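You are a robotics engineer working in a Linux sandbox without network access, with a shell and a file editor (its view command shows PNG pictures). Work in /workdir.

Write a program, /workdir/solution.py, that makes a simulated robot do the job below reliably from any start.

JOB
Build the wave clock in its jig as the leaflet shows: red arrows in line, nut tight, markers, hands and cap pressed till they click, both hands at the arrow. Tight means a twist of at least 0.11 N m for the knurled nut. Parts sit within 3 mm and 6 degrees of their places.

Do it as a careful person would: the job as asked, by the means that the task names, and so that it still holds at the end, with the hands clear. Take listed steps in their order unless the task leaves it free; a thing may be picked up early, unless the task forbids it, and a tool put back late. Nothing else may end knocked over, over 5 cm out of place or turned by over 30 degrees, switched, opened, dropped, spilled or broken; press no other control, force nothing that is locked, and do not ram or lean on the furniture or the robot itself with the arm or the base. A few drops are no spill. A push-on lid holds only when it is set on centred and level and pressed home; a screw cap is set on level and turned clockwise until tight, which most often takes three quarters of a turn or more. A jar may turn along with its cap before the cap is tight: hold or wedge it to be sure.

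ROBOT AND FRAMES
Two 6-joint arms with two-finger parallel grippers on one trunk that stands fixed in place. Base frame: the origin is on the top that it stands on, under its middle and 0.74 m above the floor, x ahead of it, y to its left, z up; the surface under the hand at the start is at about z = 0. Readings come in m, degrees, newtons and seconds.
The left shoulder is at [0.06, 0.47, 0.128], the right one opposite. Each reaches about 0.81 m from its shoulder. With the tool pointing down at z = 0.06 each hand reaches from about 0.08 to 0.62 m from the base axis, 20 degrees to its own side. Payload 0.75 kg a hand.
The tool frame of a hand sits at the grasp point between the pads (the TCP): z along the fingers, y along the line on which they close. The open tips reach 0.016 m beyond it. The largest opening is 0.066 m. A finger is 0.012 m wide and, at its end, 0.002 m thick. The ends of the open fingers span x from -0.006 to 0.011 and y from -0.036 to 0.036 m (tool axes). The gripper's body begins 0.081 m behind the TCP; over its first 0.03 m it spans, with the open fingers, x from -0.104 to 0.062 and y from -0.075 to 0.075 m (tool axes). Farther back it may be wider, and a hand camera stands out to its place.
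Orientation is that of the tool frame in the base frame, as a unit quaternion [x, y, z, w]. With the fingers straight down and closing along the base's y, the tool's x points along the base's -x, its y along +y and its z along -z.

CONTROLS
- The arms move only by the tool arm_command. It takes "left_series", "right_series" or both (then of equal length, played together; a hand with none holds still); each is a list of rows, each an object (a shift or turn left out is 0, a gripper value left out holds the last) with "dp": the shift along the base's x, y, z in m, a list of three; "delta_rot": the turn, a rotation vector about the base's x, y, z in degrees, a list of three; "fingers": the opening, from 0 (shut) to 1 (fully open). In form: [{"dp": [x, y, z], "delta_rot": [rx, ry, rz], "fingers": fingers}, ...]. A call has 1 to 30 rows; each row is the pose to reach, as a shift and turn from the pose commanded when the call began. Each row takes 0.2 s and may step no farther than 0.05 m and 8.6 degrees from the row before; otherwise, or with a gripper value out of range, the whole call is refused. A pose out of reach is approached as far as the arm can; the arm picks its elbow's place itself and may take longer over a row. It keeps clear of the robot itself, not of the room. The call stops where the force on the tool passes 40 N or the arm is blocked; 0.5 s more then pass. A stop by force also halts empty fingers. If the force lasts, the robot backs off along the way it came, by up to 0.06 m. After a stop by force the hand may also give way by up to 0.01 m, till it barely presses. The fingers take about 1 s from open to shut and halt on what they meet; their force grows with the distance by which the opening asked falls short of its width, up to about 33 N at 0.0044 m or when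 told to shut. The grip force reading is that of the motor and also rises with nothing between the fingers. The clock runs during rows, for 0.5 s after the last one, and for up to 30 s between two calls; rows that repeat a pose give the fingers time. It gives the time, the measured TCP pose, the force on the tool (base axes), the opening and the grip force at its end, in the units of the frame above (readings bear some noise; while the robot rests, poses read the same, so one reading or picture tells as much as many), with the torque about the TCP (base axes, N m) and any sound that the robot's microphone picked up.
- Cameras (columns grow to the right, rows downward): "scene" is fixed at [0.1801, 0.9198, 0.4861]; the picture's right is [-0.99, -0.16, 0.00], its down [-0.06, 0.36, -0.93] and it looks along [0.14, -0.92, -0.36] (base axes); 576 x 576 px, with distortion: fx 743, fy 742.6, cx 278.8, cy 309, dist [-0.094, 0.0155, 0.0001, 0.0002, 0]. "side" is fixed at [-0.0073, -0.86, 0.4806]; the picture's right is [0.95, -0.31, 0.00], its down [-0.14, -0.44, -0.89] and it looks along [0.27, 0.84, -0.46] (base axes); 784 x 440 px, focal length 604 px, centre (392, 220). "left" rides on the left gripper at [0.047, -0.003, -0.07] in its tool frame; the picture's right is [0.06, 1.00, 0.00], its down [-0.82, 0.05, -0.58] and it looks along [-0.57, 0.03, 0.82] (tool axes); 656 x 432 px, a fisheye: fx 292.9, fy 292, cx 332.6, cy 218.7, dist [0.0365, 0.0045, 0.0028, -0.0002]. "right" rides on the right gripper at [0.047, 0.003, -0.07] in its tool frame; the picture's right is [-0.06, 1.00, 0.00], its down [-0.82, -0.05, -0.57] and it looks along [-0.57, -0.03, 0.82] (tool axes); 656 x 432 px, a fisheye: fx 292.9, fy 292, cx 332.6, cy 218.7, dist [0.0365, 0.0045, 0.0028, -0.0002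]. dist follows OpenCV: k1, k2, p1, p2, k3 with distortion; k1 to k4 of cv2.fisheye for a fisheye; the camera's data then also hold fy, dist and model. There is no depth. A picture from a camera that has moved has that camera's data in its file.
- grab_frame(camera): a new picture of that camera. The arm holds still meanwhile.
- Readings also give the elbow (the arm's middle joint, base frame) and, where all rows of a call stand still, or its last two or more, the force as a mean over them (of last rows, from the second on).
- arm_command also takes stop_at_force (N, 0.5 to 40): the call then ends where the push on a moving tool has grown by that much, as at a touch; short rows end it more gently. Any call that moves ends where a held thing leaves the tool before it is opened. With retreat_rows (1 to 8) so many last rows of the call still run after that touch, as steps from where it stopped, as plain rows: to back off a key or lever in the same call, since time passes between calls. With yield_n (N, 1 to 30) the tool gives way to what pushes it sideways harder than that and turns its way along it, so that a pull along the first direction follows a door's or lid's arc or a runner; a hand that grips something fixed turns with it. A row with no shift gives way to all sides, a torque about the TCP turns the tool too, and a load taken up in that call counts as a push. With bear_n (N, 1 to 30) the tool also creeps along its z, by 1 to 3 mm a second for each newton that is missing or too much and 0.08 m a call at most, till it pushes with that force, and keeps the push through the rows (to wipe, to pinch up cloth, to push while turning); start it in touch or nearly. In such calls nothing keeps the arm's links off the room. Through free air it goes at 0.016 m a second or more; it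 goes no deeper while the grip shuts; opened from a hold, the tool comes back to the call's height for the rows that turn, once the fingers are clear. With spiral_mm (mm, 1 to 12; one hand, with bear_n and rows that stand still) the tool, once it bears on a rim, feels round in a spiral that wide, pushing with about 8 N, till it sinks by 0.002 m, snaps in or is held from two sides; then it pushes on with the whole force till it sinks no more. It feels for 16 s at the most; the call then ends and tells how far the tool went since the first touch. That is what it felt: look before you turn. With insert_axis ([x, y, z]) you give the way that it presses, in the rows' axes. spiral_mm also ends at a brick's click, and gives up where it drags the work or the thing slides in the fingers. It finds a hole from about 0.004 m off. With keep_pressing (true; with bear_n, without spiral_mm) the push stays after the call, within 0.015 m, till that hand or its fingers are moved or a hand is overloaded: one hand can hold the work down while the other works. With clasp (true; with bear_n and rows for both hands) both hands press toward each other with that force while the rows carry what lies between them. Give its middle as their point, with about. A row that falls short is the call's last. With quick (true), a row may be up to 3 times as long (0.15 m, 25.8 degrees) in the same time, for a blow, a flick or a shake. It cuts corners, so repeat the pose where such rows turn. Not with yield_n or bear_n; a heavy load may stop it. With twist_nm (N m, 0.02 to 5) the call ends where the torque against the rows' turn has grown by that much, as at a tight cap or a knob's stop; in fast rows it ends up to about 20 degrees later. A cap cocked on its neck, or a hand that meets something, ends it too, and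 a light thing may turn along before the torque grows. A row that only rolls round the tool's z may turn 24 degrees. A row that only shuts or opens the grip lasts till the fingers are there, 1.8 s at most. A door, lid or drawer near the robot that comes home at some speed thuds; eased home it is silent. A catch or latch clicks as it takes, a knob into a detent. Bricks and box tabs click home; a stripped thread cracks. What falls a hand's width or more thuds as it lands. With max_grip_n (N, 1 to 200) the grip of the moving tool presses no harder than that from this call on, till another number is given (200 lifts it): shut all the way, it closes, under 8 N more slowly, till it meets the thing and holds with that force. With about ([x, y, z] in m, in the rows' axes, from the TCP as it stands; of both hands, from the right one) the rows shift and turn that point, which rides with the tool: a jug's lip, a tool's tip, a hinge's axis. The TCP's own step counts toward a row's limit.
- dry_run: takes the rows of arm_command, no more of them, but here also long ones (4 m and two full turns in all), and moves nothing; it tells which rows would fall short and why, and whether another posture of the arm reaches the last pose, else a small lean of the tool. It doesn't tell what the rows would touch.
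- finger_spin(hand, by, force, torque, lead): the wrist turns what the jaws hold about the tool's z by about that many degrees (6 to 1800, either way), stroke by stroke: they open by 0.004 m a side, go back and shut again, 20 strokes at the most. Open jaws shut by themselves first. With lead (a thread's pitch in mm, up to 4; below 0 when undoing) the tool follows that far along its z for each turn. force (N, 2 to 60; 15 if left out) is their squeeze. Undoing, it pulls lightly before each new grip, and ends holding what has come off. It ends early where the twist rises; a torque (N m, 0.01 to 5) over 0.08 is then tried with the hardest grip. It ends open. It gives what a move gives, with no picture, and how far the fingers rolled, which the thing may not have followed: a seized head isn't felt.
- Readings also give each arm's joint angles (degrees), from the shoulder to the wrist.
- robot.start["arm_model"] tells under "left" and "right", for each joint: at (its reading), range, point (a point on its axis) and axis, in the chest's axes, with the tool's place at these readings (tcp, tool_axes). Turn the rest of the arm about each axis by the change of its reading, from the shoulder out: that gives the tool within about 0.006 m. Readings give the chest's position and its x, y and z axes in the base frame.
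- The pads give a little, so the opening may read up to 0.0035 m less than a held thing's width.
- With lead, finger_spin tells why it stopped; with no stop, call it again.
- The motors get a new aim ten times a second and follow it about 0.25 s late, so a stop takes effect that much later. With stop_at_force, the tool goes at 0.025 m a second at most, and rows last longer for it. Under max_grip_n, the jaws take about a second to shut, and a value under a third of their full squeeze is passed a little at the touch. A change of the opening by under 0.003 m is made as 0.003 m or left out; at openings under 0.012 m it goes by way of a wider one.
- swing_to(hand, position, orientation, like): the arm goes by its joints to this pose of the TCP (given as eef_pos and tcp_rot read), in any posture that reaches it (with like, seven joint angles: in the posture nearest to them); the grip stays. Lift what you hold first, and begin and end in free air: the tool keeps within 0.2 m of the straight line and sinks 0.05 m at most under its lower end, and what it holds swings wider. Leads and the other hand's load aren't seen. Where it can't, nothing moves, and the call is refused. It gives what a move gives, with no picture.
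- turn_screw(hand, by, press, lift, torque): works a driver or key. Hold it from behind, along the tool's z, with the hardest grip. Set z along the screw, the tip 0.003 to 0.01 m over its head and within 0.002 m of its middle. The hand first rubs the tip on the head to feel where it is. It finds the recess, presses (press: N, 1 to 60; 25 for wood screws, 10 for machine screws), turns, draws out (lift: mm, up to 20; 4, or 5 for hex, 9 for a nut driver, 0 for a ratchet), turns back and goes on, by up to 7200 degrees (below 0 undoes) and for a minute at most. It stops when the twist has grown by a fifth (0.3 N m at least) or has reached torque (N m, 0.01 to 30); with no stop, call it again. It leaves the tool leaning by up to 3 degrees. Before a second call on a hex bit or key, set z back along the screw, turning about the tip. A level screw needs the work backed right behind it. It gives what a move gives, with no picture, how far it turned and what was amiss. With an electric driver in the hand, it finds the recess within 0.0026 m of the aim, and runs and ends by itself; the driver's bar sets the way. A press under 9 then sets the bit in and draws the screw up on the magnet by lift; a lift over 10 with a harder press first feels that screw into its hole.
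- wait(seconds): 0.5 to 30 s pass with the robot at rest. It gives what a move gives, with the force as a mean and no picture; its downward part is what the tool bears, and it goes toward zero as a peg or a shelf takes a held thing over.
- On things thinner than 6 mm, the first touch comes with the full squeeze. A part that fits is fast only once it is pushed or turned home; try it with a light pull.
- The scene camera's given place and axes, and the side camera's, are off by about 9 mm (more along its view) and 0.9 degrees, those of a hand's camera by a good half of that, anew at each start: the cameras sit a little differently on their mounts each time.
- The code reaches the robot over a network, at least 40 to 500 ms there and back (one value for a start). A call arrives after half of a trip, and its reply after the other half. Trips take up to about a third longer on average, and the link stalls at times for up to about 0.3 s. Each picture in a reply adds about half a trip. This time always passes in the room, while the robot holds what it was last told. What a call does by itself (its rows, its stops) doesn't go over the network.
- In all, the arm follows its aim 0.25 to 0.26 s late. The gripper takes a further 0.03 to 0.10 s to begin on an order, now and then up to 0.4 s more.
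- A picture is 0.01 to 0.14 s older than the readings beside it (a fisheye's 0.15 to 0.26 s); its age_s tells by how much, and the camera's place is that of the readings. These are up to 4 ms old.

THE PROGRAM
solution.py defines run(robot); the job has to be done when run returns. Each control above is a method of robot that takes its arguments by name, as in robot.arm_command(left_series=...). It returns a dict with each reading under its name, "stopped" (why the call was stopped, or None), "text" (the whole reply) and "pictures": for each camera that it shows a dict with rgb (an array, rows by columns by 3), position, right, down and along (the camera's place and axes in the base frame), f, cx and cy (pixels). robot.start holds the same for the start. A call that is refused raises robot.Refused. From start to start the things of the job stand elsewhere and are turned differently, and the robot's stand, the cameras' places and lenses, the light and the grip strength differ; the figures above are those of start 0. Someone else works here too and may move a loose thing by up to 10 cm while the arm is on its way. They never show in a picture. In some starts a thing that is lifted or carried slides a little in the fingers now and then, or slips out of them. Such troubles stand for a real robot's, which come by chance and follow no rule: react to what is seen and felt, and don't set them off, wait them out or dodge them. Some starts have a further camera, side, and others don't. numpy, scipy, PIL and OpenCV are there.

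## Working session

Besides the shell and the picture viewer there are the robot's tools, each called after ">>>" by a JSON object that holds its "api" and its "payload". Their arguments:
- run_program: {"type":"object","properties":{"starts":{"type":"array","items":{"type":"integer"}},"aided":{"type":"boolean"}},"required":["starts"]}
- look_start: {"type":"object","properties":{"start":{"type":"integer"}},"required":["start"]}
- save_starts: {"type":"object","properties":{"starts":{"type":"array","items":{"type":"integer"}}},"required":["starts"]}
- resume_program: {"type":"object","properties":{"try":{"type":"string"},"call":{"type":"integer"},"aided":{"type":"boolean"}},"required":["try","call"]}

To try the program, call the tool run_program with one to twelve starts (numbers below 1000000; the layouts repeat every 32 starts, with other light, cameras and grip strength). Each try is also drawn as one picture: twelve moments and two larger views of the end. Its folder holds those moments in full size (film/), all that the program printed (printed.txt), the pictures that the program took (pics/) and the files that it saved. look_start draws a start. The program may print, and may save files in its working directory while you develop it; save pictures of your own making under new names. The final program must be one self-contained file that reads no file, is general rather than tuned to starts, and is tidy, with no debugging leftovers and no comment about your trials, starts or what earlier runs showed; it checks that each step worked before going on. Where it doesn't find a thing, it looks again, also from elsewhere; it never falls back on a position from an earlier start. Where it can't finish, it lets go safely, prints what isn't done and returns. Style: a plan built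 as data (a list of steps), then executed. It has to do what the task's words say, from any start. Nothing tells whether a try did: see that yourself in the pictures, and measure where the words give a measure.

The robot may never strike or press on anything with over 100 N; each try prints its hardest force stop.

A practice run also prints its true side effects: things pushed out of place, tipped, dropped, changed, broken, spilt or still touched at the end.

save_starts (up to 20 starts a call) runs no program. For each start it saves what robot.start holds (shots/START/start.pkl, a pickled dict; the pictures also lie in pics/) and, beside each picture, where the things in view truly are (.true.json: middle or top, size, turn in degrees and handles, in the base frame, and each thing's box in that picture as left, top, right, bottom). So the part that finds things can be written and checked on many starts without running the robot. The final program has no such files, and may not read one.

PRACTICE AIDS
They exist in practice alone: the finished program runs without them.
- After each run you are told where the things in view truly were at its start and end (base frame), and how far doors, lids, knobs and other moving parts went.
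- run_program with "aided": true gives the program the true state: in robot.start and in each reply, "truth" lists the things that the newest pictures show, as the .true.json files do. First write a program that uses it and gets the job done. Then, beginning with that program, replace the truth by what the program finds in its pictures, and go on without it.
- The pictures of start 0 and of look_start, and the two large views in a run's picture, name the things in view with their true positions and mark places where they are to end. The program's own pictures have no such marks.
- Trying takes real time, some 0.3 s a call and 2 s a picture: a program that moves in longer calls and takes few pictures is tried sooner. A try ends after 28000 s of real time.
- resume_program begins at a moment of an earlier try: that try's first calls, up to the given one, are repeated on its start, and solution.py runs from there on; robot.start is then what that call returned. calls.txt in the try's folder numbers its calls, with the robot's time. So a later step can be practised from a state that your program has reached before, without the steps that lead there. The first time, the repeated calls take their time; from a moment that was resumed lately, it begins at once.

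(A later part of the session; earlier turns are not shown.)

```bash
cd /workdir; cat runs/057_start311/log.txt | cut -c1-220 | sed -n 1,200p
```

```text
#813 STEP 27 red cap clicked on
#817   examine red cap 0.97 [550.5, -324.9, 0.2] yaw-0.0 tilt0.0 d [-0.1, 0.0, 0.1]
#817   plan_move red cap [550.5, -324.9, 0.2] yaw-0.0 tilt0.0 right gripyaw  lean 15/15 depth 1.5 to dial [349.0, 46.9, 80.1] yaw60.0 tilt0.0 q [16. 29. 91.  3. 43.  1.] [60. 40. 55.  3. 68.  1.] cpu1.1
#819   fit take red cap d [0.1, -0.1, 0.0] [ 0.  0. -0.] sup 0.98/53 -> [550.6, -325.0, 0.2] yaw-0.0 tilt0.0
#825   take w 0.0108 cpu0.1
#827   fit measure_load red cap d [0.2, -0.1, 0.1] [0.  0.4 0. ] sup 1.00/25 -> [0.2, -0.1, 0.1]
#827   fit refit dial_shape d [-0.1, -0.2, 0.2] [-0.   0.   0.1] sup 0.76/75 -> [348.9, 46.8, 55.2] yaw0.0 tilt0.0
#834     peck [0.2, 0.5, 2.3] [ 0.3 -0.2 -0. ] F [-2.2 -3.9 -2.1] w 0.0108
#835     push12 [0.0, 0.5, 1.3] [ 0.1 -0.1  0. ] F [ 0.6  2.3 10.4] w 0.0108
#836     push20 [0.0, 0.1, 0.4] [ 0.  -0.2  0. ] F [ 5.9 11.6 19.6] w 0.0108
#837     push26 [-0.6, -0.8, -2.4] [-0.3  0.   0. ] F [ 3.2  6.1 24.2] w 0.0108
#838     push3 [-0.5, -0.9, -2.0] [ 0.1 -0.1  0.1] F [5.6 8.7 6.9] w 0.0108
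#839   fit measure_load red cap d [0.3, 0.0, 4.7] [ 0.   0.3 -0. ] sup 0.92/23 -> [0.3, 0.0, 4.7]
#839   let_go [348.6, 46.1, 82.8] yaw60.2 tilt0.2 miss [-0.3, -0.6, 2.7]
#846   fit refit dial_shape d [0.7, -0.0, 0.3] [ 0.  0. -0.] sup 0.81/218 -> [349.6, 46.7, 55.3] yaw-0.0 tilt0.0
#846   see red cap d [0.7, -0.1, 1.7] [349.6, 46.6, 81.8] yaw-0.0 tilt0.1 sup 0.95/82 dial [349.6, 46.7, 55.0] yaw-0.0 tilt0.0 jig yaw -0.0 cpu0.3
#850     push12 at [348.9, 46.6, 92.9] F [-3.1 -3.   8.9]
#851     push20 at [348.7, 46.0, 92.3] F [ 2.6  5.  20.4]
#852     push26 at [348.6, 46.0, 92.1] F [ 4.2  8.  26.5]
#853     push31 at [348.5, 45.8, 92.0] F [ 5.9 11.9 33.5]
#854     push0 at [348.4, 45.1, 93.0] F [-1.6 -2.9 -0.1]
#855   press height 0.8 cpu0.2
#859   fit refit dial_shape d [0.1, 0.3, 0.2] [ 0. -0.  0.] sup 0.81/220 -> [349.7, 47.0, 55.2] yaw0.0 tilt0.0
#859   see red cap d [0.1, 0.5, 1.4] [349.7, 47.2, 81.5] yaw-0.0 tilt0.1 sup 0.95/81 dial [349.7, 47.0, 55.0] yaw0.0 tilt0.0 jig yaw -0.0 cpu0.3
#859 PRINT Setback: the red cap is not seen to sit right on its spindle.
#859 RECOVER
#863   examine red cap 0.91 [349.7, 47.1, 81.6] yaw-0.0 tilt0.1 d [0.1, -0.1, 0.1]
#863   plan_move red cap [349.7, 47.1, 81.6] yaw-0.0 tilt0.1 left gripyaw  lean 5/5 depth 2.5 to dial [349.7, 47.0, 80.1] yaw-45.0 tilt0.0 q [55. 30. 71.  0. 75.  7.] [55. 30. 71.  0. 75.  7.] cpu2.8
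#866   fit take red cap d [0.1, 0.7, 0.0] [0. 0. 0.] sup 1.00/58 -> [349.9, 47.8, 81.6] yaw-0.0 tilt0.1
#870   take w 0.011 cpu0.3
#872   fit measure_load red cap d [-0.2, 0.0, 0.8] [-0.   0.1 -0. ] sup 0.96/27 -> [-0.2, 0.0, 0.8]
#872   fit refit dial_shape d [0.2, 0.9, 0.3] [-0. -0. -0.] sup 0.62/41 -> [349.9, 47.8, 55.3] yaw-0.0 tilt0.0
#879     peck [0.2, -0.2, 2.1] [-0.  -0.2 -0. ] F [ 2.7 -4.4  6.2] w 0.011
#880     push12 [0.2, -0.2, 2.0] [-0.  -0.3 -0. ] F [-2.4  4.3 10. ] w 0.011
#881     push20 [0.2, -0.1, 1.7] [ 0.  -0.3 -0.1] F [-1.1  1.9 18.6] w 0.011
#882     push26 [-0.6, 0.6, -1.0] [ 0.3 -0.1 -0.1] F [ 3.8 -5.1 26.6] w 0.011
#883     push3 [-0.5, 0.5, -0.7] [ 0.2 -0.1 -0. ] F [ 1.1 -0.7  4. ] w 0.011
#884   fit measure_load red cap d [0.1, -0.0, 3.2] [ 0. -0. -0.] sup 1.00/31 -> [0.1, -0.0, 3.2]
#884   let_go [349.4, 48.2, 82.6] yaw-45.1 tilt0.2 miss [-0.5, 0.4, 2.5]
#892   fit refit dial_shape d [-0.1, -0.9, 0.1] [ 0. -0. -0.] sup 0.80/218 -> [349.8, 46.9, 55.1] yaw-0.0 tilt0.0
#892   see red cap d [0.1, -0.5, 1.3] [349.9, 47.4, 81.4] yaw-0.0 tilt0.0 sup 0.96/81 dial [349.8, 46.9, 55.0] yaw-0.0 tilt0.0 jig yaw -0.0 cpu0.5
#897     push12 at [349.8, 46.1, 92.9] F [ 0.9  0.6 14.3]
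#898     push20 at [349.9, 45.4, 91.9] F [ 2.3  3.  22.7]
#899     push26 at [349.8, 45.3, 91.8] F [ 2.3  6.5 29.3]
#900     push31 at [349.7, 45.2, 91.7] F [ 4.1  7.9 35.1]
#901     push0 at [349.4, 45.8, 93.1] F [1.  2.3 1.4]
#902   press height 0.5 cpu0.2
#906   fit refit dial_shape d [-0.1, 0.0, 0.3] [0. 0. 0.] sup 0.80/217 -> [349.7, 46.9, 55.3] yaw-0.0 tilt0.0
#906   see red cap d [0.2, 0.3, 1.7] [350.0, 47.2, 81.8] yaw-0.0 tilt0.1 sup 0.95/82 dial [349.7, 46.9, 55.0] yaw-0.0 tilt0.0 jig yaw -0.0 cpu0.4
#906 PRINT Setback: the red cap is not seen to sit right on its spindle.
#906 RECOVER
#910   examine red cap 0.92 [350.0, 47.3, 81.8] yaw-0.0 tilt0.1 d [0.0, 0.1, -0.0]
#910   plan_move red cap [350.0, 47.3, 81.8] yaw-0.0 tilt0.1 left gripyaw  lean 5/5 depth 2.5 to dial [349.7, 46.9, 80.1] yaw-45.0 tilt0.0 q [55. 30. 71.  0. 75.  7.] [55. 30. 71.  0. 75.  7.] cpu3.2
#913   fit take red cap d [0.2, 0.7, 0.0] [0. 0. 0.] sup 1.00/59 -> [350.2, 48.0, 81.8] yaw-0.0 tilt0.1
#916   take w 0.011 cpu0.4
#918   fit measure_load red cap d [-0.2, 0.1, 0.4] [-0.   0.1  0. ] sup 1.00/29 -> [-0.2, 0.1, 0.4]
#918   fit refit dial_shape d [0.2, 1.4, 0.3] [-0. -0.  0.] sup 0.64/42 -> [349.9, 48.3, 55.3] yaw-0.0 tilt0.0
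#925     peck [-0.6, 0.8, 2.3] [ 0.2 -0.  -0.1] F [-4.5  6.7 -0.9] w 0.011
#926     push12 [-0.6, 0.7, 1.8] [-0.  -0.1 -0.1] F [ 1.6 -2.1 14.3] w 0.011
#927     push20 [-1.0, 0.8, 1.2] [-0.  -0.1 -0.1] F [ 2.3 -3.7 20.6] w 0.011
#928     push26 [-1.0, 1.0, 0.2] [-0.  -0.1 -0.1] F [ 3.1 -6.  27. ] w 0.011
#929     push31 [-1.0, 1.1, 0.2] [-0.  -0.1 -0.1] F [ 4.5 -6.3 34.7] w 0.011
#930     push35 [-1.0, 1.1, 0.2] [-0.  -0.1 -0.1] F [ 1.3 -0.7 33.7] w 0.011
#931   NOTE left stopped in row 6 (left hand): the force on the tool passed its limit at 40 N (the readings are from after the stop); the commanded pose is now the measured one ['stopped in row 6 (left hand): the force o
#931     push39 [-0.9, 1.1, 0.5] [-0.1 -0.1 -0.1] F [ 0.6 -1.3  3.9] w 0.011
#932     push3 [-0.9, 1.0, 0.6] [-0.1 -0.1 -0.1] F [-1.7  0.9  1.6] w 0.011
#933   fit measure_load red cap d [-0.1, -0.0, 2.2] [ 0.  0. -0.] sup 1.00/29 -> [-0.1, -0.0, 2.2]
#933   let_go [349.0, 49.4, 82.9] yaw-45.1 tilt0.2 miss [-1.0, 1.1, 2.8]
#941   fit refit dial_shape d [-0.7, -0.3, 0.3] [0. 0. 0.] sup 0.83/223 -> [349.2, 48.1, 55.3] yaw0.0 tilt0.0
#941   see red cap d [-0.7, 0.2, 1.5] [349.2, 48.5, 81.6] yaw-0.0 tilt0.1 sup 0.95/81 dial [349.2, 48.1, 55.0] yaw0.0 tilt0.0 jig yaw -0.0 cpu0.5
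#946     push12 at [349.4, 47.6, 92.8] F [ 1.5  2.9 14.2]
#947     push20 at [348.8, 46.5, 92.2] F [-2.6 -3.4 16.9]
#948     push26 at [348.8, 46.6, 92.0] F [ 3.   5.5 27. ]
#949     push31 at [348.7, 46.4, 91.9] F [ 2.7  6.3 31.8]
#950     push35 at [348.6, 46.4, 91.8] F [ 2.7  7.5 36. ]
#951     push0 at [348.5, 46.3, 92.9] F [-0.1  0.3  0.8]
#952   press height 0.6 cpu0.2
#956   fit refit dial_shape d [0.2, 0.1, 0.3] [ 0. -0. -0.] sup 0.81/220 -> [349.5, 48.1, 55.3] yaw-0.0 tilt0.0
#956   see red cap d [0.3, 0.2, 1.6] [349.5, 48.3, 81.7] yaw-0.0 tilt0.1 sup 0.95/81 dial [349.5, 48.1, 55.0] yaw-0.0 tilt0.0 jig yaw -0.0 cpu0.3
#956 PRINT Setback: the red cap is not seen to sit right on its spindle.
#956 RECOVER
#960   examine red cap 0.91 [349.3, 48.2, 81.7] yaw-0.0 tilt0.1 d [-0.2, -0.1, 0.0]
#960   plan_move red cap [349.3, 48.2, 81.7] yaw-0.0 tilt0.1 left gripyaw  lean 5/5 depth 2.5 to dial [349.5, 48.1, 80.1] yaw-45.0 tilt0.0 q [55. 30. 71.  0. 75.  7.] [55. 30. 71.  0. 75.  7.] cpu3.2
#963   fit take red cap d [-0.1, 0.7, 0.0] [0. 0. 0.] sup 1.00/59 -> [349.2, 49.0, 81.7] yaw-0.0 tilt0.1
#968   take w 0.011 cpu0.3
#970   fit measure_load red cap d [0.2, 0.1, 1.3] [-0. -0. -0.] sup 1.00/30 -> [0.2, 0.1, 1.3]
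#970   fit refit dial_shape d [-0.3, 0.8, 0.3] [-0. -0. -0.] sup 0.55/38 -> [349.2, 48.9, 55.3] yaw-0.0 tilt0.0
#970   fit refit dial_shape d [-0.1, 1.1, 0.7] [-0.   0.  -0.6] sup 0.35/28 -> [349.3, 49.2, 55.7] yaw2.4 tilt0.0
#970   fit refit dial_shape d [-0.2, 1.0, 0.6] [ 0.  -0.   0.3] sup 0.41/29 -> [349.2, 49.1, 55.6] yaw-2.7 tilt0.0
#970   fit refit dial_shape d [-0.2, 1.1, 0.7] [-0. -0.  0.] sup 0.27/24 -> [349.2, 49.2, 55.7] yaw6.0 tilt0.0
#970   fit refit dial_shape d [-0.4, 1.3, 0.5] [-0. -0.  0.] sup 0.31/25 -> [349.0, 49.4, 55.5] yaw-6.0 tilt0.0
#970   fit refit dial_shape d [-0.3, 1.1, 0.6] [-0.  -0.   1.3] sup 0.28/27 -> [349.2, 49.2, 55.6] yaw10.3 tilt0.0
#970   fit refit dial_shape d [-0.2, 1.1, 0.6] [-0.  -0.  -0.1] sup 0.27/24 -> [349.2, 49.2, 55.6] yaw-9.1 tilt0.0
#976     peck [0.1, 0.6, 2.6] [ 0.1 -0.2 -0. ] F [-4.   5.8 -0.2] w 0.011
#977     push12 [0.2, 0.4, 2.4] [-0.1 -0.3 -0. ] F [ 1.7 -2.9 15.4] w 0.011
#978     push20 [-0.2, 0.6, 1.5] [-0.  -0.3 -0. ] F [ 2.8 -4.  19.4] w 0.011
#979     push26 [-0.6, 0.9, -0.9] [ 0.1 -0.2 -0.1] F [ 2.7 -5.  25.8] w 0.011
#980     push3 [-0.5, 0.9, -0.6] [ 0.  -0.2 -0. ] F [-0.3  2.4 -0.4] w 0.011
#981   fit measure_load red cap d [0.3, -0.1, 3.7] [0. 0. 0.] sup 1.00/29 -> [0.3, -0.1, 3.7]
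#981   let_go [348.9, 49.6, 83.2] yaw-45.1 tilt0.2 miss [-0.3, 0.6, 3.1]
#989   fit refit dial_shape d [0.0, -0.9, 0.1] [ 0.  0. -0.] sup 0.81/220 -> [349.2, 48.1, 55.1] yaw-0.1 tilt0.0
#989   see red cap d [0.2, -0.4, 1.5] [349.3, 48.5, 81.6] yaw-0.0 tilt0.1 sup 0.98/83 dial [349.2, 48.1, 55.0] yaw-0.1 tilt0.0 jig yaw -0.0 cpu0.6
#993     push12 at [348.7, 46.6, 92.6] F [ 2.1  4.8 16.5]
#994     push20 at [347.9, 45.6, 91.7] F [-2.4 -5.  18.8]
#995     push26 at [347.8, 45.5, 91.6] F [-0.4 -2.1 24.5]
#996     push31 at [348.2, 45.6, 91.5] F [ 5.3 12.1 36. ]
#997     push0 at [348.0, 45.7, 92.8] F [4.4 8.4 3.2]
#998   press height 0.3 cpu0.2
#1002   fit refit dial_shape d [0.0, 0.0, 0.2] [0. 0. 0.] sup 0.78/213 -> [349.2, 48.1, 55.2] yaw-0.1 tilt0.0
#1002   see red cap d [0.2, 0.2, 1.7] [349.4, 48.3, 81.8] yaw-0.0 tilt0.0 sup 0.92/78 dial [349.2, 48.1, 55.0] yaw-0.1 tilt0.0 jig yaw -0.0 cpu0.4
#1002 PRINT Setback: the red cap is not seen to sit right on its spindle.
#1002 RECOVER
#1006   examine red cap 0.92 [349.4, 48.3, 81.8] yaw-0.0 tilt0.0 d [-0.0, -0.0, -0.0]
#1006   plan_move red cap [349.4, 48.3, 81.8] yaw-0.0 tilt0.0 left gripyaw  lean 5/5 depth 2.5 to dial [349.2, 48.1, 80.1] yaw-45.0 tilt0.0 q [55. 30. 71.  0. 75.  7.] [55. 30. 71.  0. 75.  7.] cpu3.8
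#1009   fit take red cap d [0.2, 0.8, 0.0] [0. 0. 0.] sup 1.00/59 -> [349.6, 49.0, 81.8] yaw-0.0 tilt0.0
#1014   take w 0.011 cpu0.4
#1016   fit measure_load red cap d [-0.2, 0.1, 0.7] [-0.   0.1 -0. ] sup 1.00/30 -> [-0.2, 0.1, 0.7]
#1016   fit refit dial_shape d [0.3, 0.9, 0.3] [-0. -0.  0.] sup 0.60/41 -> [349.5, 49.0, 55.3] yaw-0.0 tilt0.0
#1020     peck [-0.6, -0.9, 5.0] [-0.4 -0.1  0. ] F [-0.1  0.1  4.1] w 0.011
#1028     peck [-0.1, 0.1, 1.8] [-0.2 -0.  -0. ] F [ 1.  -0.6  2.9] w 0.011
#1029     push12 [-0.1, 0.3, 1.7] [-0.3 -0.1 -0. ] F [ 1.7 -2.  12.3] w 0.011
#1030     push20 [-0.2, 0.3, 1.4] [-0.3 -0.1 -0. ] F [ 2.2 -3.8 20.6] w 0.011
#1031     push26 [-0.6, 0.5, -0.4] [-0.2 -0.  -0.1] F [ 3.  -6.  27.7] w 0.0108
#1032     push3 [-0.5, 0.5, 0.0] [-0.1  0.1 -0.1] F [ 0.9 -1.   0.9] w 0.0108
#1033   fit measure_load red cap d [-0.0, -0.0, 2.6] [0. 0. 0.] sup 1.00/28 -> [-0.0, -0.0, 2.6]
#1033   let_go [349.0, 49.5, 82.7] yaw-45.1 tilt0.1 miss [-0.5, 0.5, 2.6]
#1041   fit refit dial_shape d [-0.4, -1.2, 0.2] [-0.  0. -0.] sup 0.78/214 -> [349.2, 47.8, 55.2] yaw-0.1 tilt0.0
#1041   see red cap d [-0.3, -0.8, 1.7] [349.2, 48.2, 81.8] yaw-0.0 tilt0.1 sup 0.98/83 dial [349.2, 47.8, 55.0] yaw-0.1 tilt0.0 jig yaw -0.0 cpu0.6
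#1046     push12 at [349.0, 48.8, 93.2] F [ 0.4  3.2 14.8]
#1047     push20 at [348.1, 48.7, 92.2] F [ 3.8  8.2 24.7]
#1048     push26 at [347.8, 48.3, 92.0] F [-0.5 -1.  26.4]
#1049     push31 at [347.8, 48.3, 91.9] F [ 3.5 11.  36.6]
#1050     push0 at [349.1, 49.2, 94.0] F [-1.8 -2.7  0. ]
#1051   press height 0.7 cpu0.2
#1055   fit refit dial_shape d [0.1, 0.3, 0.2] [ 0.  -0.   0.1] sup 0.81/219 -> [349.3, 48.1, 55.2] yaw-0.0 tilt0.0
#1055   see red cap d [0.6, 0.6, 1.5] [349.7, 48.4, 81.6] yaw-0.0 tilt0.1 sup 0.98/83 dial [349.3, 48.1, 55.0] yaw-0.0 tilt0.0 jig yaw -0.0 cpu0.4
#1055 PRINT Setback: the red cap is not seen to sit right on its spindle.
#1055 RECOVER
#1059   examine red cap 0.94 [349.7, 48.4, 81.6] yaw-0.0 tilt0.1 d [-0.0, 0.0, 0.1]
#1059   plan_move red cap [349.7, 48.4, 81.6] yaw-0.0 tilt0.1 left gripyaw  lean 5/5 depth 2.5 to dial [349.3, 48.1, 80.1] yaw-45.0 tilt0.0 q [55. 30. 71.  0. 75.  7.] [55. 30. 71.  0. 75.  7.] cpu3.7
#1062   fit take red cap d [0.1, 0.4, 0.0] [ 0.  0. -0.] sup 1.00/59 -> [349.8, 48.8, 81.6] yaw-0.0 tilt0.1
#1069   take w 0.011 cpu0.4
#1071   fit measure_load red cap d [-0.2, 0.1, 0.8] [-0.  0. -0.] sup 0.97/29 -> [-0.2, 0.1, 0.8]
#1071   fit refit dial_shape d [-0.0, 1.0, 0.4] [-0. -0. -0.] sup 0.63/43 -> [349.2, 49.1, 55.4] yaw-0.0 tilt0.0
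#1073     peck [-0.1, -0.1, 1.9] [-0.  -0.2 -0. ] F [-0.6  1.8 -0.4] w 0.011
#1074     push12 [-0.2, -0.1, 1.7] [-0.1 -0.3 -0.1] F [ 1.1 -3.1 13. ] w 0.011
#1075     push20 [-0.2, -0.0, 1.5] [-0.1 -0.4 -0.1] F [ 0.5 -1.9 18.2] w 0.011
#1076     push26 [-0.5, 0.2, -0.2] [ 0.  -0.3 -0.1] F [ 4.7 -5.9 25.7] w 0.0108
#1077     push3 [-0.4, 0.1, 0.1] [-0.  -0.2 -0. ] F [-1.1  1.3  0.1] w 0.0108
#1078   fit measure_load red cap d [-0.0, -0.0, 2.3] [ 0. -0. -0.] sup 1.00/28 -> [-0.0, -0.0, 2.3]
#1078   let_go [348.9, 49.2, 82.5] yaw-45.1 tilt0.2 miss [-0.4, 0.1, 2.4]
#1086   fit refit dial_shape d [0.1, -1.1, 0.3] [ 0.   0.  -0.1] sup 0.79/216 -> [349.3, 48.0, 55.3] yaw-0.1 tilt0.0
#1086   see red cap d [0.0, -0.7, 1.6] [349.3, 48.4, 81.7] yaw-0.0 tilt0.2 sup 0.96/82 dial [349.3, 48.0, 55.0] yaw-0.1 tilt0.0 jig yaw -0.0 cpu0.6
#1090     push12 at [349.3, 46.5, 92.5] F [ 1.2  2.6 14.1]
#1091     push20 at [349.1, 45.6, 91.9] F [-3.3 -6.3 16.8]
#1092     push26 at [349.5, 45.8, 91.8] F [ 3.4  6.  29.9]
#1093     push31 at [348.8, 45.3, 91.7] F [-1.1 -1.9 28.2]
#1094   NOTE right stopped in row 6 (right hand): the force on the tool passed its limit at 41 N (the readings are from after the stop); the commanded pose is now the measured one ['stopped in row 6 (right hand): the for
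#1094     push35 at [349.7, 45.4, 93.2] F [ 0.4 -0.5  0.8]
#1095     push0 at [349.1, 46.1, 93.3] F [ -5.4 -10.1  -2. ]
#1096   press height 2.1 cpu0.2
#1100   fit refit dial_shape d [-0.1, 0.0, 0.3] [0.  0.  0.1] sup 0.81/219 -> [349.2, 48.0, 55.3] yaw-0.0 tilt0.0
#1100   see red cap d [-0.1, 0.4, 1.6] [349.2, 48.4, 81.7] yaw-0.0 tilt0.1 sup 0.95/82 dial [349.2, 48.0, 55.0] yaw-0.0 tilt0.0 jig yaw -0.0 cpu0.5
#1100 PRINT Setback: the red cap is not seen to sit right on its spindle.
```

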